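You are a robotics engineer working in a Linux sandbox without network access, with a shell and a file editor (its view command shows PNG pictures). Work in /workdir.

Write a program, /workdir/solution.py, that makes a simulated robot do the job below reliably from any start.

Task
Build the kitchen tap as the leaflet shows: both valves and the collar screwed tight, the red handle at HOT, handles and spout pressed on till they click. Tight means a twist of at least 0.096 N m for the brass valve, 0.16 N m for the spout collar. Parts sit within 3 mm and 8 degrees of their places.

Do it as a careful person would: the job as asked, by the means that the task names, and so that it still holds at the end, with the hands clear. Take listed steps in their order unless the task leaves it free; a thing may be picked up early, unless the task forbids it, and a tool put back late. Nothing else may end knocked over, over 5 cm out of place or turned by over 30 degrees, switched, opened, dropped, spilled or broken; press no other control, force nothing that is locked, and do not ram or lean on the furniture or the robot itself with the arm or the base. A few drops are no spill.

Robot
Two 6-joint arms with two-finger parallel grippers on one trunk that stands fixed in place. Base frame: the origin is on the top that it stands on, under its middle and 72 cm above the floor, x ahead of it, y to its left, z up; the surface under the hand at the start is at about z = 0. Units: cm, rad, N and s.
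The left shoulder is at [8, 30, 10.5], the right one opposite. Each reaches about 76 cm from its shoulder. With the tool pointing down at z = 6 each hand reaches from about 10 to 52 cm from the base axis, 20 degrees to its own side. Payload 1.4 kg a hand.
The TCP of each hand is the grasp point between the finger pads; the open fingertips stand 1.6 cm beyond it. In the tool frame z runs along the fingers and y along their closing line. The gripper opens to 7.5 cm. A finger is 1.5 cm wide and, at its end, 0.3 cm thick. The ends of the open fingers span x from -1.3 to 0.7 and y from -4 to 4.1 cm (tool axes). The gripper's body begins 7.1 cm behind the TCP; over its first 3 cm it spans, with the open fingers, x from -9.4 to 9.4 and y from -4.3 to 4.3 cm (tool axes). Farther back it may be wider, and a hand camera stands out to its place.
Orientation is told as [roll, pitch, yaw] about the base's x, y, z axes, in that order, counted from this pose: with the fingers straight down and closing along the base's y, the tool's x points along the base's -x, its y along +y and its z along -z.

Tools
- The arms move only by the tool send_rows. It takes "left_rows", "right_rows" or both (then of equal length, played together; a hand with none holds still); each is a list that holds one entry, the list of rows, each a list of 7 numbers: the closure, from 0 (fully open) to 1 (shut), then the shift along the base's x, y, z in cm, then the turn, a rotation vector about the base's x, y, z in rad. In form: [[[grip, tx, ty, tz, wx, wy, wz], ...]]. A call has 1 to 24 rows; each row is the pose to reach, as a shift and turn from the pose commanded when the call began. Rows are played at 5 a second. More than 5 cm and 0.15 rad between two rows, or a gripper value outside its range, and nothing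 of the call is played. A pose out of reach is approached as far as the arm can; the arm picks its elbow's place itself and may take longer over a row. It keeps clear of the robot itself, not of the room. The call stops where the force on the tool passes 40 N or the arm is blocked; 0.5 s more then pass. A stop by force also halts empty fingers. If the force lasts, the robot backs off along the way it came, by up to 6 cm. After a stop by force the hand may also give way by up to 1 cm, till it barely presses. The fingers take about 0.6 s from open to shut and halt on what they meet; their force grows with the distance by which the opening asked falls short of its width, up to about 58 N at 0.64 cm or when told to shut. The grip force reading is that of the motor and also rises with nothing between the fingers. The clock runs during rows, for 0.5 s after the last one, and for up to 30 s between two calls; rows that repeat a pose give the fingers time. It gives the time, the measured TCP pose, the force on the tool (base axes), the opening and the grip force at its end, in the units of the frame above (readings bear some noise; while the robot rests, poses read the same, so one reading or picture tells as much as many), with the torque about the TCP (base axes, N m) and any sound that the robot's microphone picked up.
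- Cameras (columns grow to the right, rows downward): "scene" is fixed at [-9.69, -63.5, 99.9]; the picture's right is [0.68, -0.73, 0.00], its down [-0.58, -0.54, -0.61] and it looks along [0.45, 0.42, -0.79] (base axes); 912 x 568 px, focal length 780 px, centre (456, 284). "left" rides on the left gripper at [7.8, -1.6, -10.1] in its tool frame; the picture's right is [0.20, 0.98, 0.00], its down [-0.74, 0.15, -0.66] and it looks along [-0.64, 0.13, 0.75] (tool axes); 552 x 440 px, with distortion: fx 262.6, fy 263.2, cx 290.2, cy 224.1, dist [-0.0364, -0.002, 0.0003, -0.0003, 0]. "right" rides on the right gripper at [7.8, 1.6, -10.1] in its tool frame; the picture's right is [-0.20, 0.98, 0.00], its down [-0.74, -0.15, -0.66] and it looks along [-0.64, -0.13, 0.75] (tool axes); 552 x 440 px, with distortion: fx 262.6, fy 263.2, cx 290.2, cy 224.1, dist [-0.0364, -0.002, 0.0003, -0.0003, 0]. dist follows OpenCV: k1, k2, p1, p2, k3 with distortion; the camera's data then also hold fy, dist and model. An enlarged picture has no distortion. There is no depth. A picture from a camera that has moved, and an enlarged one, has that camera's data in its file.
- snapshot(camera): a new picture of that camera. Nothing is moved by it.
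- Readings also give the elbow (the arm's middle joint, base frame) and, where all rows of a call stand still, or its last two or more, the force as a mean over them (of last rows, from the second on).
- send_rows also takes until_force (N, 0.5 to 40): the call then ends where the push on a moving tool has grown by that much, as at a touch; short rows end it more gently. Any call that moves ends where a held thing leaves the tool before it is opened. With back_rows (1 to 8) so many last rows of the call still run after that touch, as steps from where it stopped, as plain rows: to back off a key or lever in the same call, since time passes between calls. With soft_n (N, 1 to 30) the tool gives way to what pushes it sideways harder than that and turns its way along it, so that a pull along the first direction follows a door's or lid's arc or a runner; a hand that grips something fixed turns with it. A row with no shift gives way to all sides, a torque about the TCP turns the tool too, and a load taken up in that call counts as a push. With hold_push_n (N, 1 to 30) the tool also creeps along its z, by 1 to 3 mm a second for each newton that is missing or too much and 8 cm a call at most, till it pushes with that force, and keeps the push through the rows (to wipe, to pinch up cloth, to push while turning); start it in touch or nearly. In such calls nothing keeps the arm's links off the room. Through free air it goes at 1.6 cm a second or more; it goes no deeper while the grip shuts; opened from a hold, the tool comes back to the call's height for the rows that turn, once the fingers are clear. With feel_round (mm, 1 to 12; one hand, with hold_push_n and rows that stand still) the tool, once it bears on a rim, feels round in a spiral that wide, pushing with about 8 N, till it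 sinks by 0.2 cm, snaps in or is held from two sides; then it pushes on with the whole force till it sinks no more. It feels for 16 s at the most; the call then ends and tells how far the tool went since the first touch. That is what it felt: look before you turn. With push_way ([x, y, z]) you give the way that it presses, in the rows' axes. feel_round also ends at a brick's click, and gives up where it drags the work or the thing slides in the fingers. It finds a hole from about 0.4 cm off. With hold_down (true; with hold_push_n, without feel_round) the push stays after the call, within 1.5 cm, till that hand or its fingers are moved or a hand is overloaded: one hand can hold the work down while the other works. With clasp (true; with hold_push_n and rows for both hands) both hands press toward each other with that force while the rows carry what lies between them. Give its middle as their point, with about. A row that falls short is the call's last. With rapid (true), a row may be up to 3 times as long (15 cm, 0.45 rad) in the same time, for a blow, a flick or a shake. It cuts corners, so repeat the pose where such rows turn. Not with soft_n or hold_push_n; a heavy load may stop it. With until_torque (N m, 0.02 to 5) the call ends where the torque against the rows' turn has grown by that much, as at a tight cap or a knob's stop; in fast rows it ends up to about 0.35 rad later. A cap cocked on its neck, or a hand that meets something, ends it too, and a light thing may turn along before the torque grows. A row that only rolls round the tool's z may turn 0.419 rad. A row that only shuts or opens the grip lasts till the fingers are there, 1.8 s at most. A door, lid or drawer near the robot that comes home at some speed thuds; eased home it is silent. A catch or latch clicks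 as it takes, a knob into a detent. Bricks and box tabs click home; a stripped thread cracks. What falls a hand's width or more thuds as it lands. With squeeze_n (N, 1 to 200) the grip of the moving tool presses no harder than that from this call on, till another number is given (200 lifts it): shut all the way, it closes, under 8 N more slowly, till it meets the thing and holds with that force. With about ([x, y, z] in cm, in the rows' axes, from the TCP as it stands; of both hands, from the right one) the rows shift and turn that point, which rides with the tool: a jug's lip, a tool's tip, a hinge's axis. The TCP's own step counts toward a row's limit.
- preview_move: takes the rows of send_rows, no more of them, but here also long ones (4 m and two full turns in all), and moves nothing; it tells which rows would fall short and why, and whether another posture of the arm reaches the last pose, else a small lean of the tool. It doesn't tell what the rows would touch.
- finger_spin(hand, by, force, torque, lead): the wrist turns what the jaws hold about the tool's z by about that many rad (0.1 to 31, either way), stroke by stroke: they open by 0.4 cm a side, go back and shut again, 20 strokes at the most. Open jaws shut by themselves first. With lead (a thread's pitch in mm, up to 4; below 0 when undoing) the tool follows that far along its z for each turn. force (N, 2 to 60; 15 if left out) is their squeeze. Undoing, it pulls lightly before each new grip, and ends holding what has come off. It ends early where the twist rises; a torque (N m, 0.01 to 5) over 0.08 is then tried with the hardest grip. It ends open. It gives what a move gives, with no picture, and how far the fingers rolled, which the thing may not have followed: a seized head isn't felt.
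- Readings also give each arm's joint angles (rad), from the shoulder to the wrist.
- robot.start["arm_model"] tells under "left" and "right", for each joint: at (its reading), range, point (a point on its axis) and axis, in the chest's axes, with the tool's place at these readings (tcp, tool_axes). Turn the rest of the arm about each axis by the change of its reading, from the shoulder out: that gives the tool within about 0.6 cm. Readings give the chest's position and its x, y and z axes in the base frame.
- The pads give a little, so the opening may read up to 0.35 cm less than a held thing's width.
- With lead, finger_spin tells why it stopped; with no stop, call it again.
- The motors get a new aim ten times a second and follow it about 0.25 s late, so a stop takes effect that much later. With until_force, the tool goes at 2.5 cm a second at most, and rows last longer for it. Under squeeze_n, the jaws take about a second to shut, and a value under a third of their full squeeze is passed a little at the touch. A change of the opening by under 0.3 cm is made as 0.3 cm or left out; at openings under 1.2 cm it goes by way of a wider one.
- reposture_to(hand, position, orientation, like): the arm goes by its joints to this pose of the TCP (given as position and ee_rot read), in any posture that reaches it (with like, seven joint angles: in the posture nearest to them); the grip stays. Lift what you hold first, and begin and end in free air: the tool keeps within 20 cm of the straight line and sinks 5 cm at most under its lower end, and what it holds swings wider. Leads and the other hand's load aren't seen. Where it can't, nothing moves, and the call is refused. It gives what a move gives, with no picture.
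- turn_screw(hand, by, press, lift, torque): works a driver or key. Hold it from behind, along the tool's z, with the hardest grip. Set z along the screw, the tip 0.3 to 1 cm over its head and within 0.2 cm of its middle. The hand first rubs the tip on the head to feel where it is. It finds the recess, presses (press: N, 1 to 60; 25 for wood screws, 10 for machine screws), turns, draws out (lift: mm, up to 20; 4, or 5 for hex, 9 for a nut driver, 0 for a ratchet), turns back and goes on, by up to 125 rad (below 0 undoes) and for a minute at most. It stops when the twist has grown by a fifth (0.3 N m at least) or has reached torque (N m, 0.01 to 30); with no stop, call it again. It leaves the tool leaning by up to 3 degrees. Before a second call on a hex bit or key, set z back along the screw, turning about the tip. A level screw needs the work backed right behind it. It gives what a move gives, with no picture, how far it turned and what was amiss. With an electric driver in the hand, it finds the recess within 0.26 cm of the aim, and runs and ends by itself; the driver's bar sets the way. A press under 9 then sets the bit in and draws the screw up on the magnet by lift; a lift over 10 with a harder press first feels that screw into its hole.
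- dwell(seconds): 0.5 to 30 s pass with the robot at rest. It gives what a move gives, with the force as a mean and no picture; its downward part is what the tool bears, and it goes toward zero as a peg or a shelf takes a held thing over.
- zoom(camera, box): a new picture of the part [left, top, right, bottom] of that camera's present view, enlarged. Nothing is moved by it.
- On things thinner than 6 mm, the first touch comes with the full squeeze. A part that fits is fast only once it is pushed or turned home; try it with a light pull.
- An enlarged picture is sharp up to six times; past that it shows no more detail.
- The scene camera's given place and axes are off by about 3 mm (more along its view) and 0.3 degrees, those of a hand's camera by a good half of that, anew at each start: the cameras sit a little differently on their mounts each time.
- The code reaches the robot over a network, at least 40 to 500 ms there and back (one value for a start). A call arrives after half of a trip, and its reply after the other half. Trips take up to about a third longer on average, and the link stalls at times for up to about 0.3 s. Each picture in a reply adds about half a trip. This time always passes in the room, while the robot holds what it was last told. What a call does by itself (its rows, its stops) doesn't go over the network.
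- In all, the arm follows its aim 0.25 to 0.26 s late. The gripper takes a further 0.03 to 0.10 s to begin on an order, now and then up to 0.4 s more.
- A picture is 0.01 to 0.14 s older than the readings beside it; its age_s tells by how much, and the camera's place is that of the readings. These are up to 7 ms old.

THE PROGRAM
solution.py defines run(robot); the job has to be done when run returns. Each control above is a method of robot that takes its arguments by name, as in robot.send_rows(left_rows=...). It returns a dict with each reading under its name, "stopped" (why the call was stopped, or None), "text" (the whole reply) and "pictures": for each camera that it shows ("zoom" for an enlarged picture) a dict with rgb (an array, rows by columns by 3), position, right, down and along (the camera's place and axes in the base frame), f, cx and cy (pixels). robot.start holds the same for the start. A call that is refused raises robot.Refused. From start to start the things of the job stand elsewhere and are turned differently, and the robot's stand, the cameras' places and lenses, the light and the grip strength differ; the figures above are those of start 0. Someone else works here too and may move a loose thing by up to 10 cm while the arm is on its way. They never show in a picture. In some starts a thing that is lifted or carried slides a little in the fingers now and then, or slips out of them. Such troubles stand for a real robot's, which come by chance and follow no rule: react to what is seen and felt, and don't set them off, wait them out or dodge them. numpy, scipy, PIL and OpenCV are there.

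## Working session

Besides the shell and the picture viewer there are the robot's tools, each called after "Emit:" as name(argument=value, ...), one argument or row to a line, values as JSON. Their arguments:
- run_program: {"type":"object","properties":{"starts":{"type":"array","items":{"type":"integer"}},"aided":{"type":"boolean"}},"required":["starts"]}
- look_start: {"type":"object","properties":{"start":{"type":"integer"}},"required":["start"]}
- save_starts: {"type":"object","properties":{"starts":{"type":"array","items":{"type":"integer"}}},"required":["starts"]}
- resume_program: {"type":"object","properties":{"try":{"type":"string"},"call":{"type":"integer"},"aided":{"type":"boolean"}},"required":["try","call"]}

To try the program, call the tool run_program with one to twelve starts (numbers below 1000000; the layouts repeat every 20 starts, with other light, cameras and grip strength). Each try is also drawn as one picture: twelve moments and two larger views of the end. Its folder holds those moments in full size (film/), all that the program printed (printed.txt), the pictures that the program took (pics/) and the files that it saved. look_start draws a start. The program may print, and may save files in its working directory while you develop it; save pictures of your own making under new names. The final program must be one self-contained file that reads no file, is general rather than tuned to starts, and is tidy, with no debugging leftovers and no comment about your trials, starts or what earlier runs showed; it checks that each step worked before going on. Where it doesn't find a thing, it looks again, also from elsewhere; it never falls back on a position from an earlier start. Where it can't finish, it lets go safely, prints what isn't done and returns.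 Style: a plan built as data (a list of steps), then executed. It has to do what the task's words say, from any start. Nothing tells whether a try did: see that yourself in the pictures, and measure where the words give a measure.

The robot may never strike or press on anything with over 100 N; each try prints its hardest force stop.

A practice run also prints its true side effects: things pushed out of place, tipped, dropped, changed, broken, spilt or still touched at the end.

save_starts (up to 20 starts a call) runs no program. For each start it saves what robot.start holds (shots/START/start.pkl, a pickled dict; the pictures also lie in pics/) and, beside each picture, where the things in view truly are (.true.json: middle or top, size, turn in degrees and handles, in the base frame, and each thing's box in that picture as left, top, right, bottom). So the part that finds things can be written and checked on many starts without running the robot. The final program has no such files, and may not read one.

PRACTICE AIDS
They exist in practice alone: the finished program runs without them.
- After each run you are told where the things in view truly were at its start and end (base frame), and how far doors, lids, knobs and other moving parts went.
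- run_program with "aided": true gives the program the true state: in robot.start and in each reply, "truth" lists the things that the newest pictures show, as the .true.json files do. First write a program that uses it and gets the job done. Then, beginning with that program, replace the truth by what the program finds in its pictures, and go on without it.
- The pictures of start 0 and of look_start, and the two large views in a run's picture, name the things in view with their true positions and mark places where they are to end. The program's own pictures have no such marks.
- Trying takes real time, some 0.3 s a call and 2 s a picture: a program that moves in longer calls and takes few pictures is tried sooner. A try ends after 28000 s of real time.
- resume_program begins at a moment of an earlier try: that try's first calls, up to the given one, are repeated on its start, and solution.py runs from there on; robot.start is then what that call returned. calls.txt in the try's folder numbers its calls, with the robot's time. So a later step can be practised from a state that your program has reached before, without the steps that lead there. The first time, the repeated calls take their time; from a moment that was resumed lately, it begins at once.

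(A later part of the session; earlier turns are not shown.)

View /workdir/tmp/a.png

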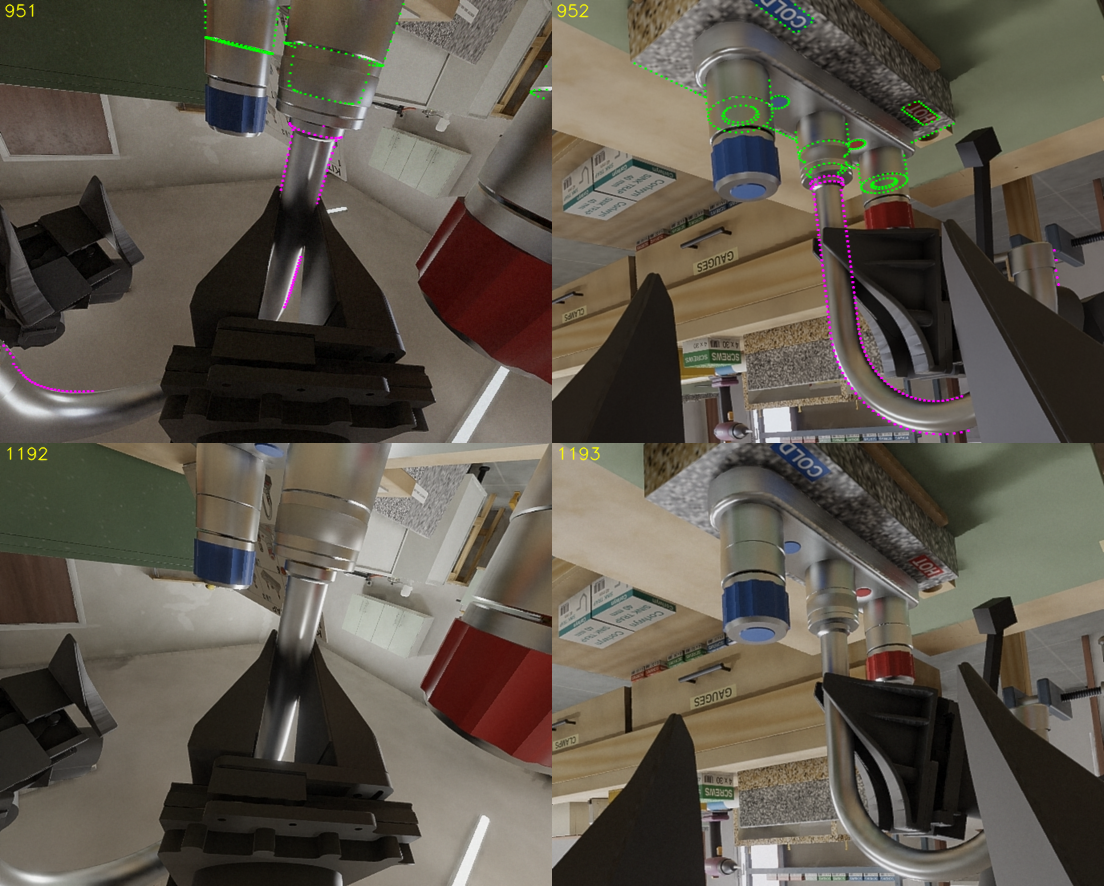

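```bash
cd /workdir && wc -l src/*.py dev/*.py body.py mk.sh && cat src/10_geometry.py src/20_shapes.py
```

```text
   168 src/10_geometry.py
   199 src/20_shapes.py
   192 src/30_vision.py
    86 src/35_search.py
   188 src/40_hand.py
   362 src/50_bench.py
   365 src/60_job.py
    58 src/70_plan.py
    40 dev/ba.py
    47 dev/ba2.py
    21 dev/body_seq.py
   134 dev/fit0.py
   140 dev/hooks.py
    41 dev/kin.py
    11 dev/mont.py
    25 dev/parts0.py
    20 dev/plot.py
    23 dev/rect.py
    34 dev/show.py
    46 dev/spout.py
    13 dev/sv.py
    23 dev/xl.py
    18 body.py
    11 mk.sh
  2265 total
"""Builds the kitchen tap of the leaflet with two soft arms and their hand cameras.

The arms' readings are millimetres and degrees off, so every fine move is made against what the
hand camera sees: outline models of the tap body and of its parts are fitted to its pictures.
Lengths are in cm, angles in rad unless a name says otherwise. A pose is a 4 x 4 matrix.
"""
from collections import Counter
from dataclasses import dataclass
from itertools import product

import cv2
import numpy as np
from numpy.linalg import inv, norm
from scipy.spatial.transform import Rotation


class Trouble(Exception):
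    """Something did not go as it should."""


# ---------------------------------------------------------------- geometry

UP = np.array([0.0, 0.0, 1.0])
TOOL_DOWN = np.diag([-1.0, 1.0, -1.0])
DEG = np.pi / 180


def rot(vector):
    return cv2.Rodrigues(np.asarray(vector, float))[0]


def rotvec(matrix):
    return Rotation.from_matrix(matrix[:3, :3]).as_rotvec()


def frame(axes=np.eye(3), place=(0, 0, 0)):
    pose = np.eye(4)
    pose[:3, :3], pose[:3, 3] = axes, place
    return pose


def carry(pose, points):
    return np.asarray(points, float) @ pose[:3, :3].T + pose[:3, 3]


def unit(v):
    v = np.asarray(v, float)
    return v / (norm(v, axis=-1, keepdims=True) + 1e-12)


def shifted(pose, shift):
    return frame(pose[:3, :3], pose[:3, 3] + shift)


def raised(pose, height):
    return shifted(pose, height * UP)


def backed(pose, distance):
    """A hand's pose drawn back along its fingers."""
    return shifted(pose, -distance * pose[:3, 2])


def turned(pose, vector, centre):
    turn = rot(vector)
    return frame(turn, centre - turn @ centre) @ pose


def upright(x, y, z, yaw=0.0):
    return frame(rot(yaw * UP), (x, y, z))


def yaw_of(pose):
    """The heading of a pose, taken from its y axis (for a hand: its closing line)."""
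    return np.arctan2(-pose[0, 1], pose[1, 1])


def lean_of(pose):
    return np.arccos(np.clip(pose[2, 2], -1, 1))


def swing(a, b):
    """The shortest turn that takes direction a to direction b, as a rotation vector."""
    axis = np.cross(unit(a), unit(b))
    return unit(axis) * np.arctan2(norm(axis), unit(a) @ unit(b))


def wrap(angle, period=2 * np.pi):
    return (angle + period / 2) % period - period / 2


def levelled(pose, rest, pivot):
    """The pose, put with the same side up as rest and with the pivot (own frame) at the same height."""
    point = carry(pose, pivot)
    return raised(turned(pose, swing(pose[:3, :3] @ rest[2, :3], UP), point), carry(rest, pivot)[2] - point[2])


def between(a, b, share):
    turn = rot(share * rotvec(b[:3, :3] @ a[:3, :3].T))
    return frame(turn @ a[:3, :3], a[:3, 3] + share * (b[:3, 3] - a[:3, 3]))


def tool_axes(yaw, tilt):
    """Fingers down, then leaning forward by tilt, the whole turned to yaw."""
    return rot(yaw * UP) @ rot([0, -tilt, 0]) @ TOOL_DOWN


def clean(axes):
    u, _, vt = np.linalg.svd(axes)
    return u @ vt


class Arm:
    """Kinematics of one arm."""

    STIFFNESS = np.array([80, 80, 80, 40, 10, 10]) * 100.0  # of the joints, N cm / rad

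    def __init__(self, model, chest):
        used = [i for i, axis in enumerate(model["axis"]) if norm(axis) > 0.5]
        self.rest = np.array(model["at"])[used]
        self.limits = np.array(model["range"])[used]
        self.points = carry(chest, np.array(model["point"])[used])
        self.axes = unit(np.array(model["axis"])[used]) @ chest[:3, :3].T
        self.tool = chest @ frame(clean(np.array(model["tool_axes"]).T), model["tcp"])
        self.base = self.points[0, :2]

    def forward(self, joints):
        """The tool's pose and the Jacobian (shift above turn)."""
        link = np.eye(4)
        points, axes = [], []
        for point, axis, angle in zip(self.points, self.axes, joints - self.rest):
            points.append(carry(link, point))
            axes.append(link[:3, :3] @ axis)
            link = link @ turned(np.eye(4), axis * angle, point)
        pose = link @ self.tool
        return pose, np.hstack([np.cross(axes, pose[:3, 3] - points), axes]).T

    def inverse(self, pose):
        """Joint angles for a pose, limits aside, or None."""
        joints = self.rest.copy()
        joints[0] += self.axes[0, 2] * self.bearing(pose[:3, 3])
        for _ in range(40):
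            now, jacobian = self.forward(joints)
            error = np.r_[pose[:3, 3] - now[:3, 3], rotvec(pose[:3, :3] @ now[:3, :3].T)]
            if norm(error[:3]) < 1e-4 and norm(error[3:]) < 1e-5:
                return joints
            step = np.linalg.lstsq(jacobian, error, rcond=1e-6)[0]
            joints += step * min(1.0, 0.4 / np.abs(step).max())
        return None

    def margin(self, pose):
        """How far the joints stay from their ends at this pose; below zero it is out of reach."""
        joints = self.inverse(pose)
        if joints is None:
            return -1.0
        room = np.minimum(joints - self.limits[:, 0], self.limits[:, 1] - joints)
        room[2] = min(room[2], joints[2] - 0.45)  # keep the elbow from straightening
        return room.min()

    def pushing(self, pose, force):
        """What to command so that the soft joints bear this force with the tool at this pose."""
        joints = self.inverse(pose)
        if joints is None:
            raise Trouble("the place is out of reach")
        return self.forward(joints + force @ self.forward(joints)[1][:3] / self.STIFFNESS)[0]

    def bearing(self, point):
        return np.arctan2(point[1] - self.base[1], point[0] - self.base[0])


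# ---------------------------------------------------------------- shapes of the kit
# Every shape stands on its origin with its axis along z. The tap body's origin lies on the bench
# under its middle socket, with y towards HOT and the labels on the -x side.

BOARD = 1.2  # top of the kit board
SLAB, DECK, SHOULDER, BOSS, NIPPLE = 5.06, 7.2, 9.4, 9.6, 10.8  # heights on the tap body
SOCKETS = {"HOT": 8.5, "COLD": -8.5, "middle": 0.0}  # along the body's y
HEX_FLATS = 1.7
OPEN = 7.5  # widest opening of the fingers
TIP = 1.6  # the fingertips stand this far beyond the TCP


@dataclass
class Shape:
    """Edges to fit to pictures, and upright tubes (x, y, r in, r out, z0, z1) that block sight."""
    edges: list
    solids: list
    middle: tuple
    size: float = 5.0  # a picture of it should show this much to either side

    def joined(self, other, pose):
        """This shape with another one standing on it."""
        def moved(edge):
            def points(eye, step):
                at, ways = edge(carry(inv(pose), eye), step)
                return carry(pose, at), ways @ pose[:3, :3].T
            return points
        x0, y0, z = pose[:3, 3]
        solids = [(x + x0, y + y0, inner, outer, z0 + z, z1 + z) for x, y, inner, outer, z0, z1 in other.solids]
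        return Shape(self.edges + [moved(edge) for edge in other.edges], self.solids + solids, self.middle)

    def rims(self):
        """Points round both ends of all tubes."""
        return np.array([(x + outer * np.cos(a), y + outer * np.sin(a), z) for x, y, _, outer, *ends in self.solids
                         for z in ends for a in np.arange(8) * np.pi / 4])

    def gap(self, points):
        """The least distance of the points (own frame) from the shape."""
        x, y, _, outer, z0, z1 = np.array(self.solids, float).T[:, :, None]
        aside = np.hypot(points[:, 0] - x, points[:, 1] - y) - outer
        beyond = np.maximum(z0 - points[:, 2], points[:, 2] - z1)
        return (np.hypot(aside.clip(0), beyond.clip(0)) + np.maximum(aside, beyond).clip(max=0)).min()


def circle(z, r, side="all", x=0.0, y=0.0):
    def points(eye, step):
        angles = np.arange(0, 2 * np.pi, min(step / r, 0.3))
        out = np.c_[np.cos(angles), np.sin(angles), 0 * angles]
        at = np.array([x, y, z]) + r * out
        near = ((eye - at) * out).sum(1) > 0
        keep = {"all": near | True, "near": near, "far": ~near}[side]
        return at[keep], np.cross(UP, out)[keep]
    return points


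def line(a, b, hidden_from=None):
    a, b = np.array(a, float), np.array(b, float)

    def points(eye, step):
        n = max(2, int(norm(b - a) / step))
        if hidden_from is not None and (eye - a) @ hidden_from > 0:
            n = 0
        shares = (np.arange(n) + 0.5) / max(n, 1)
        return a + shares[:, None] * (b - a), np.tile(unit(b - a), (n, 1))
    return points


def tube(path, r):
    """The two outlines of a round tube along a path."""
    path = np.array(path, float)
    run = np.r_[0, np.cumsum(norm(np.diff(path, axis=0), axis=1))]

    def along(s):
        return np.stack([np.interp(s, run, path[:, k]) for k in range(3)], 1)

    def points(eye, step):
        n = max(2, int(run[-1] / step))
        s = (np.arange(n) + 0.5) / n * run[-1]
        at, way = along(s), unit(along(s + 0.3) - along(s - 0.3))
        sight = eye - at
        sight -= way * (sight * way).sum(1, keepdims=True)
        keep = norm(sight, axis=1) > 1.5 * r
        at, way, sight = at[keep], way[keep], sight[keep]
        front = (r / norm(sight, axis=1))[:, None]
        side = np.sqrt(1 - front ** 2) * np.cross(way, unit(sight))
        at = at + r * front * unit(sight)
        return np.vstack([at + r * side, at - r * side]), np.vstack([way, way])
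    return points


def wall(r, z0, z1, y=0.0):
    return tube([(0, y, z0), (0, y, z1)], r)


def tap_shape():
    edges = [line((5.07, -12.5, 5.12), (5.07, 12.5, 5.12), hidden_from=(1, 0, 0)),
             circle(NIPPLE + 0.02, 1.255, "near"), circle(NIPPLE - 0.075, 1.16, "far"), circle(NIPPLE - 0.065, 1.485, "far"),
             circle(SHOULDER + 0.015, 1.2, "far"), wall(1.495, SHOULDER + 0.2, NIPPLE - 0.1),
             circle(SHOULDER + 0.02, 1.845, "near"), circle(SHOULDER - 0.02, 1.905, "far"), wall(1.895, DECK + 0.1, SHOULDER - 0.1)]
    solids = [(0, 0, 1.25, 1.85, DECK, SHOULDER), (0, 0, 1.33, 1.42, SHOULDER, NIPPLE)]
    solids += [(0, y, 0, 2.7, SLAB, DECK - 0.05) for y in np.linspace(-8.5, 8.5, 13)]
    solids += [(x, y, 0, 2.0, BOARD, SLAB - 0.1) for x in (-4, -0.5, 3) for y in np.linspace(-10.5, 10.5, 9)]
    for s in (1, -1):
        y = s * SOCKETS["HOT"]
        label = [(x, s * along, SLAB) for x, along in ((-4.95, 6.525), (-3.455, 6.525), (-3.455, 10.52), (-4.95, 10.52))]
        edges += [line(a, b) for a, b in zip(label, label[1:] + label[:1])]
        edges += [circle(BOSS, 1.975, y=y), circle(BOSS, 1.105, y=y), circle(BOSS - 0.135, 1.0, y=y),
                  wall(1.995, DECK + 0.1, BOSS - 0.3, y=y), circle(DECK + 0.03, 0.74, y=s * 4.71),
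                  line((-5.5, s * 12.475, SLAB - 0.02), (5, s * 12.475, SLAB - 0.02), hidden_from=(0, s, 0))]
        solids.append((0, y, 1.12, 1.96, DECK, BOSS))
    return Shape(edges, solids, (0, 0, 8))


def valve_shape():
    edges = [circle(2.4, 1.2), circle(2.2, 1.2, "near"), wall(0.395, 3.7, 5.4),
             circle(5.4, 0.395), circle(3.6, 0.395, "near")]
    corners = [(0.98 * np.cos(a), 0.98 * np.sin(a)) for a in np.arange(7) * np.pi / 3]
    for a, b in zip(corners, corners[1:]):
        edges += [line((*a, 3.6), (*b, 3.6)), line((*a, 2.4), (*b, 2.4)), line((*a, 2.4), (*a, 3.6))]
    solids = [(0, 0, 0, 0.9, 0, 2.2), (0, 0, 0, 1.2, 2.2, 2.4), (0, 0, 0, HEX_FLATS / 2, 2.4, 3.6),
              (0, 0, 0, 0.395, 3.6, 5.4)]
    return Shape(edges, solids, (0, 0, 3.2))


def ring_shape(r, height, face_out, face_in, bore):
    edges = [circle(height, face_out), circle(0.02, r, "near"), wall(r, 0.1, height - 0.1),
             circle(height, face_in), circle(height - face_in + bore, bore)]
    return Shape(edges, [(0, 0, face_in, face_out - 0.02, 0, height)], (0, 0, height * 0.7))


def limiter_shape():
    edges = [circle(1.2, 1.005), circle(1.1, 1.1, "near"), circle(0.1, 1.1, "near"), wall(1.1, 0.1, 1.1)]
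    return Shape(edges, [(0, 0, 0, 0.97, 0, 1.2)], (0, 0, 0.8))


def bush_shape():
    edges = [circle(2.8, 1.13), circle(2.8, 0.943, "near"), circle(2.77, 0.915, "far"),
             circle(0.07, 1.143, "near"), wall(1.143, 0.1, 2.7)]
    return Shape(edges, [(0, 0, 0.95, 1.09, 0, 2.8)], (0, 0, 2.0))


def handle_shape():
    edges = [circle(3.0, 1.8), circle(3.05, 1.09, "far"), circle(3.0, 1.1, "near"),
             circle(2.7, 1.95, "near"), wall(2.03, 0.5, 2.4)]
    return Shape(edges, [(0, 0, 0, 1.75, 0, 3.0), (0, 0, 0, 1.92, 0, 2.65)], (0, 0, 2.2))


SPOUT_BEND = [(6.5 * np.cos(a) - 6.5, 0, 14.0 + 6.5 * np.sin(a)) for a in np.linspace(0, np.pi, 37)]


def spout_foot_shape():
    edges = [wall(0.89, 0.2, 2.9), circle(0, 0.77), circle(3.0, 1.2, "near"), circle(3.4, 1.2, "near"), wall(1.0, 3.5, 5.5)]
    edges += [circle(z, 0.9, "near") for z in (0.75, 0.95, 1.55, 1.75)]
    solids = [(0, 0, 0, 0.77, 0, 0.15), (0, 0, 0, 0.89, 0.15, 3.0), (0, 0, 0, 1.2, 3.0, 3.4), (0, 0, 0, 0.98, 3.4, 5.5)]
    return Shape(edges, solids, (0, 0, 1.5))


def spout_shape():
    foot = spout_foot_shape()
    edges = [tube([(0, 0, 5.5)] + SPOUT_BEND + [(-13, 0, 13.0)], 1.0), tube([(-13, 0, 12.9), (-13, 0, 11.8)], 1.1)]
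    solids = [(0, 0, 0, 0.98, z, z + 2.9) for z in (5.4, 8.3, 11.2)]
    solids += [(x, 0, 0, 0.75, z - 0.6, z + 0.6) for x, _, z in SPOUT_BEND[2::2] + [(-13, 0, 12.6)]]
    return Shape(foot.edges + edges, foot.solids + solids, (0, 0, 5), 17.5)


def finger_shape(width):
    """The outline of the open fingers in the tool's frame, as the hand camera sees it."""
    edges = []
    for s in (1, -1):
        y = s * width / 2
        edges += [line((0.7, y + s * 0.26, 1.5), (0.7, y + s * 0.62, -0.9)),
                  line((0.7, y + s * 0.68, -1.3), (0.7, y + s * 1.51, -3.5)),
                  line((0.5, y, 1.6), (-0.4, y, 1.6)), line((-0.66, y, 1.4), (-2.34, y, -0.5))]
    return Shape(edges, [], (0, 0, 0))


def gripper_points(width):
    """Points on the outside of the fingers, the gripper's body and its camera, in the tool's frame."""
    points = []
    for z in np.linspace(TIP, -5.3, 10):
        thickness = np.interp(z, (-5.3, -3.5, -1, TIP), (2.5, 1.5, 0.65, 0.3))
        back = np.interp(z, (-5.3, -3.3, -0.5, TIP), (-9.2, -5.0, -2.4, -0.6))
        points += [(x, s * (width / 2 + y), z) for x in np.linspace(back, 0.7, 6) for y in (0, thickness) for s in (1, -1)]
    points += product(np.linspace(-9.4, 2.4, 9), np.linspace(-4.3, 4.3, 5), (-7.1, -9.5))
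    points += product((-7.4, -4, -0.6), (-3, 0, 3), (-12, -15, -18))
    points += product((3.5, 6.5, 9.9), (-3.3, 0, 3.3), (-9.3, -12.7))
    return np.array(points)


TAP = tap_shape()
SPOUT_FOOT = spout_foot_shape()
SPOUT_GLINTS = Shape([tube(SPOUT_BEND[6:], r) for r in (0.15, 0.45, 0.75)], [], (-6.5, 0, 18))
ARM_FOOT = Shape([], [(0, 0, 0, 6.2, 0, 14)], (0, 0, 7))
SHAPES = {"valve": valve_shape(), "shroud": ring_shape(2.0, 1.8, 1.955, 1.41, 1.26),
          "red handle": handle_shape(), "blue handle": handle_shape(), "limiter": limiter_shape(),
          "bush": bush_shape(),
          "collar": ring_shape(1.9, 2.2, 1.867, 1.105, 0.955), "spout": spout_shape()}
```

```bash
cd /workdir && cat src/30_vision.py
```

```text
# ---------------------------------------------------------------- fitting shapes to pictures

def behind_solids(points, eye, solids, slack=0.02):
    """Which points a shape's tubes hide from the eye (all in the shape's frame)."""
    hidden = np.zeros(len(points), bool)
    ray = eye - points
    rise = np.where(np.abs(ray[:, 2]) < 1e-6, 1e-6, ray[:, 2])
    flat = ray[:, :2]
    for x, y, inner, outer, z0, z1 in solids:
        a, b = (z0 + slack - points[:, 2]) / rise, (z1 - slack - points[:, 2]) / rise
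        first, last = np.clip(np.minimum(a, b), 0, 1), np.clip(np.maximum(a, b), 0, 1)
        start = points[:, :2] - (x, y)
        nearest = np.clip(-(start * flat).sum(1) / ((flat * flat).sum(1) + 1e-9), first, last)
        far0, far1, near = (norm(start + t[:, None] * flat, axis=1) for t in (first, last, nearest))
        hidden |= (last > first) & (near < outer - slack) & (np.maximum(far0, far1) > inner + slack)
    return hidden


def behind_gripper(points, eye, width):
    """Which points the gripper hides from the eye (all in the tool's frame)."""
    blocks = [[(0, 0, 1, -6.3), (1, 0, 0, 1.4), (0, 1, 0, 4.5), (0, -1, 0, 4.5)]]  # a x + b y + c z <= d
    for s in (1, -1):
        inner = (0, -s, 0, 0.06 - width / 2)
        blocks += [[inner, (1, 0, 0, 0.8), (0, 0, 1, 1.72), (-1, 0, 1.0, 2.35), (0, s, 0.3, width / 2 + 0.9)],
                   [inner, (1, 0, 0, 1.0), (0, 0, 1, -4.8), (0, s, 0, width / 2 + 2.4)]]
    hidden = np.zeros(len(points), bool)
    for block in blocks:
        block = np.array(block + [(-1, 0, 0, 9.5), (0, 0, -1, 20)], float)
        room = block[:, 3] - points @ block[:, :3].T
        rate = (eye - points) @ block[:, :3].T
        rate[np.abs(rate) < 1e-9] = 1e-9
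        first = np.where(rate < 0, room / rate, 0).max(1).clip(0)
        last = np.where(rate > 0, room / rate, 1).min(1).clip(max=1)
        hidden |= last > first
    return hidden


class View:
    """A picture without distortion, with the poses of its camera and of the hand that bore it."""

    RIM = 120  # empty pixels round the edge maps

    def __init__(self, picture, camera, tool=None, width=None):
        self.rgb = picture["rgb"]
        self.image = cv2.GaussianBlur(self.rgb.astype(np.float32), (0, 0), 0.8)
        self.focal = picture["f"]
        self.centre = np.array([picture["cx"], picture["cy"]]) - 0.5
        self.camera, self.tool, self.width = camera, tool, width
        self.strangers = []  # pose and opening of other grippers in sight
        self.maps = None

    @property
    def eye(self):
        return self.camera[:3, 3]

    def correct(self, change):
        self.camera, self.tool = change @ self.camera, change @ self.tool

    def pixels(self, points):
        seen = (points - self.eye) @ self.camera[:3, :3]
        return self.centre + self.focal * seen[..., :2] / np.maximum(seen[..., 2:], 0.01)

    def on_level(self, pixels, height):
        """Where the lines of sight through these pixels meet a level (far away if they never do)."""
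        rays = np.c_[(pixels - self.centre) / self.focal, np.ones(len(pixels))] @ self.camera[:3, :3].T
        return self.eye + rays * (height - self.eye[2]) / np.minimum(rays[:, 2:], -1e-3)

    def inside(self, pixels):
        return ((pixels > 3) & (pixels < np.array(self.rgb.shape[1::-1]) - 4)).all(-1)

    def shows(self, points, others=()):
        """Which points lie in the picture and are hidden neither by the gripper nor by other things."""
        free = self.inside(self.pixels(points))
        for tool, width in self.strangers + [(self.tool, self.width)] * (self.width is not None):
            back = inv(tool)
            free &= ~behind_gripper(carry(back, points), carry(back, self.eye), width)
        for shape, pose in others:
            back = inv(pose)
            free &= ~behind_solids(carry(back, points), carry(back, self.eye), shape.solids, -0.03)
        return free

    def outline(self, shape, pose, others=(), spacing=5):
        """The shape's visible edge points (its own frame), their pixels and the normals there."""
        eye = carry(inv(pose), self.eye)
        step = spacing * norm(eye - shape.middle) / self.focal
        points, ways = (np.vstack(part) for part in zip(*(edge(eye, step) for edge in shape.edges)))
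        keep = ~behind_solids(points, eye, shape.solids) & self.shows(carry(pose, points), others)
        points, ways = points[keep], ways[keep]
        pixels = self.pixels(carry(pose, points))
        along = unit(self.pixels(carry(pose, points + 0.01 * ways)) - pixels)
        return points, pixels, along[:, ::-1] * (-1, 1)

    def edges_across(self, pixels, normals, reach):
        """Offsets and strengths of the picture's edges on short lines across the outline."""
        offsets = np.arange(-reach - 2, reach + 3.0)
        lines = pixels[:, None] + offsets[None, :, None] * normals[:, None]
        profile = 0
        for aside in (-2, 0, 2):
            grid = (lines + aside * (normals[:, ::-1] * (1, -1))[:, None]).astype(np.float32)
            profile = profile + cv2.remap(self.image, grid, None, cv2.INTER_LINEAR,
                                          borderMode=cv2.BORDER_REPLICATE) / 3
        slope = norm(profile[:, 2:] - profile[:, :-2], axis=2) / 2
        before, here, after = slope[:, :-2], slope[:, 1:-1], slope[:, 2:]
        peak = (here > before) & (here >= after)
        nudge = 0.5 * (before - after) / np.minimum(before - 2 * here + after, -1e-6)
        return offsets[2:-2] + np.where(peak, nudge, 0), np.where(peak, here ** 2 / (here ** 2 + 25), 0)

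    def edge_maps(self):
        """Eight maps that tell where the picture has an edge with a given normal."""
        if self.maps is None:
            gx, gy = cv2.Sobel(self.image, -1, 1, 0) / 8, cv2.Sobel(self.image, -1, 0, 1) / 8
            xx, xy, yy = (gx * gx).sum(2), (gx * gy).sum(2), (gy * gy).sum(2)
            self.maps = []
            for angle in np.arange(8) * np.pi / 8:
                c, s = np.cos(angle), np.sin(angle)
                across = c * c * xx + 2 * c * s * xy + s * s * yy
                strength = np.maximum(across - 3 * (xx + yy - across), 0).astype(np.float32)
                self.maps.append(cv2.GaussianBlur(strength / (strength + 25), (0, 0), self.focal / 330 + 0.3))
            self.maps = np.pad(self.maps, ((0, 0), (self.RIM,) * 2, (self.RIM,) * 2))
        return self.maps


def direction_bins(normals):
    return np.round(np.arctan2(normals[:, 1], normals[:, 0]) / (np.pi / 8)).astype(int) % 8


def slide(view, shape, pose, others, reach, count):
    """The likeliest poses, with their votes, that sliding the outline over the picture by up to reach gives."""
    points, pixels, normals = view.outline(shape, pose, others)
    if len(points) < 12:
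        return []
    depth = (carry(pose, points.mean(0)) - view.eye) @ view.camera[:3, 2]
    span = int(min(reach * view.focal / depth, View.RIM - 1)) + 1
    maps = view.edge_maps()
    votes = np.zeros((2 * span + 1, 2 * span + 1), np.float32)
    for (x, y), k in zip(np.round(pixels).astype(int) + View.RIM - span, direction_bins(normals)):
        votes += maps[k, y:y + 2 * span + 1, x:x + 2 * span + 1]
    peaks = np.argwhere(votes == cv2.dilate(votes, np.ones((7, 7))))
    peaks = peaks[np.argsort(-votes[tuple(peaks.T)])][:count]
    return [(shifted(pose, view.camera[:3, :2] @ (peak[::-1] - span) * depth / view.focal),
             votes[tuple(peak)] / (len(points) + 10)) for peak in peaks]


def refine(views, shape, pose, prior, others=(), widths=(5, 3.5, 2.5, 1.8, 1.3, 1.0, 0.8)):
    """Draws the outline onto the pictures' edges. Gives the pose and the share of it that has an edge."""
    guess, pivot, turn_spread, shift_spread = prior
    stiffness = np.diag(np.r_[np.ones(3) * turn_spread, np.ones(3) * shift_spread] ** -2.0)
    support = np.zeros(1)
    for width in widths:
        lines = []
        for view in views:
            points, pixels, normals = view.outline(shape, pose, others)
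            if len(points):
                lines.append((view, points, pixels, normals, *view.edges_across(pixels, normals, int(3 * width) + 3)))
        if sum(len(item[1]) for item in lines) < 12:
            return pose, 0.0
        for _ in range(5):
            change = pose @ inv(guess)
            centre = carry(change, pivot)
            matrix = stiffness.copy()
            pull = -stiffness @ np.r_[rotvec(change), centre - pivot]
            support = []
            for view, points, pixels, normals, offsets, strengths in lines:
                world = carry(pose, points)
                seen = (world - view.eye) @ view.camera[:3, :3]
                miss = offsets - ((view.pixels(world) - pixels) * normals).sum(1, keepdims=True)
                weights = strengths * np.exp(-0.5 * (miss / width) ** 2)
                total = weights.sum(1)
                miss = (weights * miss).sum(1) / (total + 1e-9)
                trust = total / (total + 0.15) / (2 * width) ** 2
                slope = np.c_[normals, -(normals * seen[:, :2]).sum(1) / seen[:, 2]] * view.focal / seen[:, 2:]
                slope = slope @ view.camera[:3, :3].T
                rows = np.c_[np.cross(world - centre, slope), slope]
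                matrix += rows.T @ (rows * trust[:, None])
                pull += rows.T @ (trust * miss)
                support.append(np.minimum(total, 1))
            step = np.linalg.solve(matrix, pull)
            pose = shifted(turned(pose, step[:3], centre), step[3:])
    return pose, float(np.concatenate(support).mean())


def fit(views, shape, guess, turn_spread, shift_spread, pivot=None, others=(), starts=None):
    """The pose near a guess at which a shape best fits the pictures, and its score (0 to 1)."""
    pivot = carry(guess, shape.middle) if pivot is None else pivot
    prior = guess, pivot, turn_spread, shift_spread
    reach = 2.5 * np.hypot(np.max(shift_spread), np.min(turn_spread) * norm(carry(guess, shape.middle) - pivot))
    starts = starts or [guess]
    slid = [found for start in starts for found in slide(views[0], shape, start, others, reach, 2)]
    tries = starts[:3] + [pose for pose, _ in sorted(slid, key=lambda found: -found[1])[:6]]
    return max((refine(views, shape, start, prior, others) for start in tries), key=lambda found: found[1])
```

```bash
cd /workdir && cat src/35_search.py src/40_hand.py
```

```text
# ---------------------------------------------------------------- finding things in a picture

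# hue from and to (degrees), least saturation
COLOURS = {"red": (-20, 14, 0.42), "blue": (195, 260, 0.17), "orange": (15, 36, 0.62), "brass": (30, 52, 0.62)}


def painted(view, colour):
    """Which pixels have this colour."""
    hue, saturation, value = cv2.split(cv2.cvtColor(view.image / 255, cv2.COLOR_RGB2HSV))
    first, last, least = COLOURS[colour]
    return ((hue - first) % 360 <= last - first) & (saturation >= least) & (value > 0.12)


def patches(view, colour, height):
    """The middles of the patches of a colour, taken to lie at this height."""
    mask = cv2.morphologyEx(painted(view, colour).astype(np.uint8), cv2.MORPH_CLOSE, np.ones((5, 5)))
    _, _, stats, middles = cv2.connectedComponentsWithStats(mask)
    points = view.on_level(middles[1:][stats[1:, cv2.CC_STAT_AREA] >= 12], height)
    return points[norm(points - view.eye, axis=1) < 70]


def has_colour(view, shape, pose, colour):
    """Whether the shape's area in the picture has this colour; with None, whether it is plain grey."""
    area = np.zeros(view.rgb.shape[:2], np.uint8)
    cv2.fillConvexPoly(area, cv2.convexHull(np.round(view.pixels(carry(pose, shape.rims()))).astype(np.int32)), 1)
    shares = {name: painted(view, name)[area > 0].sum() / (area.sum() + 1) for name in COLOURS}
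    if colour:
        return shares[colour] > max(0.05, shares[{"red": "blue"}.get(colour, "red")])
    return max(shares["red"], shares["orange"], shares["brass"], shares["blue"] / 2) < 0.06


def contrast(view, shape, pose, others):
    """By how much the picture's edges on the outline run along it rather than across it. Clutter has none."""
    _, pixels, normals = view.outline(shape, pose, others)
    (x, y), bins = np.round(pixels).astype(int).T + View.RIM, direction_bins(normals)
    maps = view.edge_maps()
    return float((maps[bins, y, x] - maps[(bins + 4) % 8, y, x]).sum() / (len(pixels) + 5))


def put_on_level(view, shape, pose, height):
    """Moves a pose along the line of sight till the shape's middle is at this height."""
    middle = carry(pose, shape.middle)
    return shifted(pose, view.on_level(view.pixels(middle[None]), height)[0] - middle)


def spot_tap(view, shape):
    """The tap body's pose and score, found by its red and blue labels and then by its outline."""
    labels = np.array([(-4.2, SOCKETS[socket], SLAB) for socket in ("HOT", "COLD")])
    found = [(None, 0.0)]
    for red, blue in product(patches(view, "red", SLAB), patches(view, "blue", SLAB)):
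        scale = norm(labels[0] - labels[1]) / (norm(red - blue) + 1e-6)
        if 0.75 < scale < 1.3:
            middle = view.eye + scale * ((red + blue) / 2 - view.eye)
            turn = rot(np.arctan2((blue - red)[0], (red - blue)[1]) * UP)
            guess = frame(turn, middle - turn @ labels.mean(0))
            if len(view.outline(shape, guess)[0]) > 100:
                starts = [turned(guess, angle * DEG * turn[:, 1], middle) for angle in (0, -5, 5)]
                found.append(fit([view], shape, guess, 4 * DEG, 0.8, middle, starts=starts))
    return max(found, key=lambda option: option[1])


def spot(view, shape, rests, colour, others):
    """Likely poses of a shape that rests anywhere on the level in one of these ways."""
    height = carry(rests[0], shape.middle)[2]
    if colour:
        places, reach = patches(view, colour, height), 1.8
    else:
        places, reach = view.on_level(np.array(list(product(range(25, 552, 45), range(25, 440, 45)))), height), 3.0
    places = places[(norm(places - view.eye, axis=1) < 52) & view.shows(places, others)]
    votes = []
    for place, rest in product(places, rests):
        votes += slide(view, shape, shifted(rest, place - carry(rest, shape.middle)), others, reach, 1)
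    tried, found = [], []
    for guess, _ in sorted(votes, key=lambda option: -option[1]):
        guess = put_on_level(view, shape, guess, height)
        middle = carry(guess, shape.middle)
        in_sight = view.shows(carry(guess, shape.rims()), others).mean() > 0.8
        if in_sight and len(tried) < 7 and all(norm(middle - other) > 1.5 for other in tried):
            tried.append(middle)
            prior = guess, middle, np.array([2, 2, 10]) * DEG, 0.5
            pose, score = refine([view], shape, guess, prior, others, (2.5, 1.8, 1.3, 1.0, 0.8))
            if score > 0.38 and contrast(view, shape, pose, others) > 0.1 and has_colour(view, shape, pose, colour):
                found.append(pose)
    return found


# ---------------------------------------------------------------- one hand

WIDE, MEDIUM, CLOSE = (0, 0, 552, 440), (120, 10, 460, 282), (190, 100, 390, 260)  # parts of the picture
TILES = [(left, 0, left + 340, 272) for left in (0, 106, 212)]
FINGERTIPS = TIP * UP
OUT_OF_REACH = "out of reach"


class Hand:
    """Moves one arm by poses in the true frame; its camera keeps the readings' error known."""

    def __init__(self, robot, side):
        self.robot, self.side = robot, side
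        start = robot.start
        self.arm = Arm(start["arm_model"][side], frame(clean(np.array(start["chest axes"]).T), start["chest position"]))
        self.clicked = False
        self.note(start)
        self.read = frame(self.arm.tool[:3, :3], self.read[:3, 3])
        self.aim = self.read.copy()  # the pose last commanded
        self.mount = inv(self.read) @ self.camera_pose(start["pictures"][side])
        self.mount_error = np.zeros(3)
        self.twist, self.shift = np.eye(3), np.zeros(3)  # from read to true
        self.lost = True  # it has no bearings from the tap
        self.closure, self.squeeze = 0.0, 200
        self.part, self.hold = None, None  # the held part, and its pose in the tool's frame
        self.error_at_source = None  # twist and shift where that part was taken

    # -- readings

    def note(self, reply):
        self.clicked |= "snap" in reply["text"]
        angles = reply[self.side + "_ee_rot"]
        self.read = frame(Rotation.from_euler("xyz", angles).as_matrix() @ TOOL_DOWN, reply[self.side + "_position"])
        self.force = np.array(reply[self.side + "_wrist_force"], float)
        self.width = reply[self.side + "_grip_width"]

    @property
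    def pose(self):
        return frame(self.twist @ self.read[:3, :3], self.read[:3, 3] + self.shift)

    @property
    def load(self):
        """The pose of the held part."""
        return self.pose @ self.hold

    @property
    def holding(self):
        return self.part is not None and self.width > self.part.how.width - 0.5

    def as_read(self, pose):
        return frame(self.twist.T @ pose[:3, :3], pose[:3, 3] - self.shift)

    def correct(self, change, views=()):
        """Takes in that the hand is truly at change @ pose."""
        true = change @ self.pose
        self.twist, self.shift = clean(true[:3, :3] @ self.read[:3, :3].T), true[:3, 3] - self.read[:3, 3]
        for view in views:
            view.correct(change)

    def margin(self, pose):
        return self.arm.margin(self.as_read(pose))

    def within_reach(self, pose):
        """The pose, leaning outward or inward about the fingertips as far as the wrist needs it."""
        axis = rot(self.arm.bearing(pose[:3, 3]) * UP) @ (0, -1, 0)
        for lean in sorted(range(48, -49, -3), key=abs):
            leaning = turned(pose, lean * DEG * axis, carry(pose, FINGERTIPS))
            if self.margin(leaning) > 0.03:
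                return leaning
        return pose

    @property
    def lag(self):
        """How far the commanded pose is ahead of the hand: shift, and turn about the vertical."""
        return np.r_[self.aim[:3, 3] - self.read[:3, 3], rotvec(self.aim[:3, :3] @ self.read[:3, :3].T)[2]]

    # -- pictures

    @staticmethod
    def camera_pose(picture):
        return frame(clean(np.array([picture["right"], picture["down"], picture["along"]]).T), picture["position"])

    def look(self, box=MEDIUM):
        reply = self.robot.zoom(camera=self.side, box=list(box))
        self.clicked |= "snap" in reply["text"]
        picture = reply["pictures"]["zoom"]
        self.read = self.camera_pose(picture) @ inv(self.mount)
        return View(picture, self.pose @ shifted(self.mount, self.mount_error), self.pose, self.width)

    def box_round(self, point, half_width):
        """The part of the camera's picture that shows so many cm to either side of a point."""
        seen = carry(inv(self.pose @ self.mount), point)
        half = np.clip(263 * half_width / norm(seen), 46, 270) * np.array([1, 0.8])
        middle = np.clip((290, 224) + 263 * seen[:2] / max(seen[2], 1), half, (552, 440) - half)
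        return [int(v) for v in (*middle - half, *middle + half)]

    def find_fingers(self):
        """Measures where the camera really sits, from the outline of the open fingers."""
        view = self.look((170, 120, 410, 312))
        view.width = None
        pose, score = fit([view], finger_shape(self.width), view.tool, 0.004, 0.25, pivot=view.eye)
        if score > 0.45:
            self.mount_error -= carry(inv(view.tool) @ pose, FINGERTIPS) - FINGERTIPS
        return score > 0.45

    # -- moves

    def send(self, aims, closures=None, **options):
        """Plays commanded poses as rows. Gives the reason if they were cut short."""
        closures = [self.closure] * len(aims) if closures is None else closures
        for first in range(0, len(aims), 24):
            batch = list(zip(aims, closures))[first:first + 24]
            rows = [[float(v) for v in (closure, *(aim[:3, 3] - self.aim[:3, 3]), *rotvec(aim[:3, :3] @ self.aim[:3, :3].T))]
                    for aim, closure in batch]
            reply = self.robot.send_rows(**{self.side + "_rows": [rows]}, squeeze_n=self.squeeze, **options)
            self.note(reply)
            self.aim, self.closure = batch[-1]
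            if reply["stopped"] or OUT_OF_REACH in reply["text"]:
                self.aim = self.read.copy()  # the robot goes on from where it got to
                return reply["stopped"] or OUT_OF_REACH
        return None

    def rows_to(self, aims, pace=2.5, turn_pace=0.13):
        """Commanded poses along straight lines through the aims."""
        rows, last = [], self.aim
        for aim in aims:
            turn = norm(rotvec(aim[:3, :3] @ last[:3, :3].T))
            count = int(max(norm(aim[:3, 3] - last[:3, 3]) / pace, turn / turn_pace)) + 1
            rows += [between(last, aim, share) for share in np.arange(1, count + 1) / count]
            last = aim
        return rows

    def play(self, aims, pace=2.5, width=None):
        """Plays a move that nothing should stop. Gives whether the arm could reach all of it."""
        rows = self.rows_to(aims, pace)
        closure = self.closure if width is None else 1 - width / OPEN
        stop = self.send(rows + rows[-1:], [closure] * (len(rows) + 1))
        if stop not in (None, OUT_OF_REACH):
            raise Trouble(f"the {self.side} arm was stopped: {stop}")
        return stop is None

    def glide(self, *goals, pace=2.5, width=None):
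        """Goes through free air, to within some millimetres."""
        return self.play([self.as_read(goal) for goal in goals], pace, width)

    def aim_for(self, goal):
        """What to command for a goal nearby, if the arm goes on trailing its aim as it does now."""
        goal = self.as_read(goal)
        return frame(clean(goal[:3, :3] @ self.read[:3, :3].T @ self.aim[:3, :3]),
                     goal[:3, 3] - self.read[:3, 3] + self.aim[:3, 3])

    def nudge(self, goal, pace=0.6):
        self.play([self.aim_for(goal)], pace)

    def settle(self, goal, point, aside, high):
        """Creeps in free air till the point (tool frame) is where the goal puts it."""
        for _ in range(7):
            miss = carry(goal, point) - carry(self.pose, point)
            askew = norm(rotvec(goal[:3, :3] @ self.pose[:3, :3].T)) > 1.2 * DEG
            if norm(miss[:2]) < aside and abs(miss[2]) < high and not askew:
                break
            miss[2] *= 0.75 * (abs(miss[2]) > high / 2)  # the shoulder sticks and then jumps
            step = shifted(self.pose, miss)
            if askew:
                step = turned(step, rotvec(goal[:3, :3] @ step[:3, :3].T), carry(step, point))
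            self.nudge(step, max(0.12, norm(miss) / 6))

    def circle(self, radius):
        """Rubs once round a level circle."""
        angles = np.arange(13) * np.pi / 6
        self.play([shifted(self.aim, radius * np.array([np.cos(a), np.sin(a), 0])) for a in angles] + [self.aim])

    def push(self, pose, force):
        """Bears down with about this force, the tool being held up at this pose."""
        self.play([self.arm.pushing(self.as_read(pose), -force * UP)], 0.25)

    def relax(self):
        """Stops pushing."""
        self.play([self.read])

    def grip(self, squeeze):
        self.squeeze = squeeze
        self.send([self.aim] * 7, [1.0] * 7)

    def spread(self, width):
        self.send([self.aim] * 3, [max(0.0, 1 - width / OPEN)] * 3)
```

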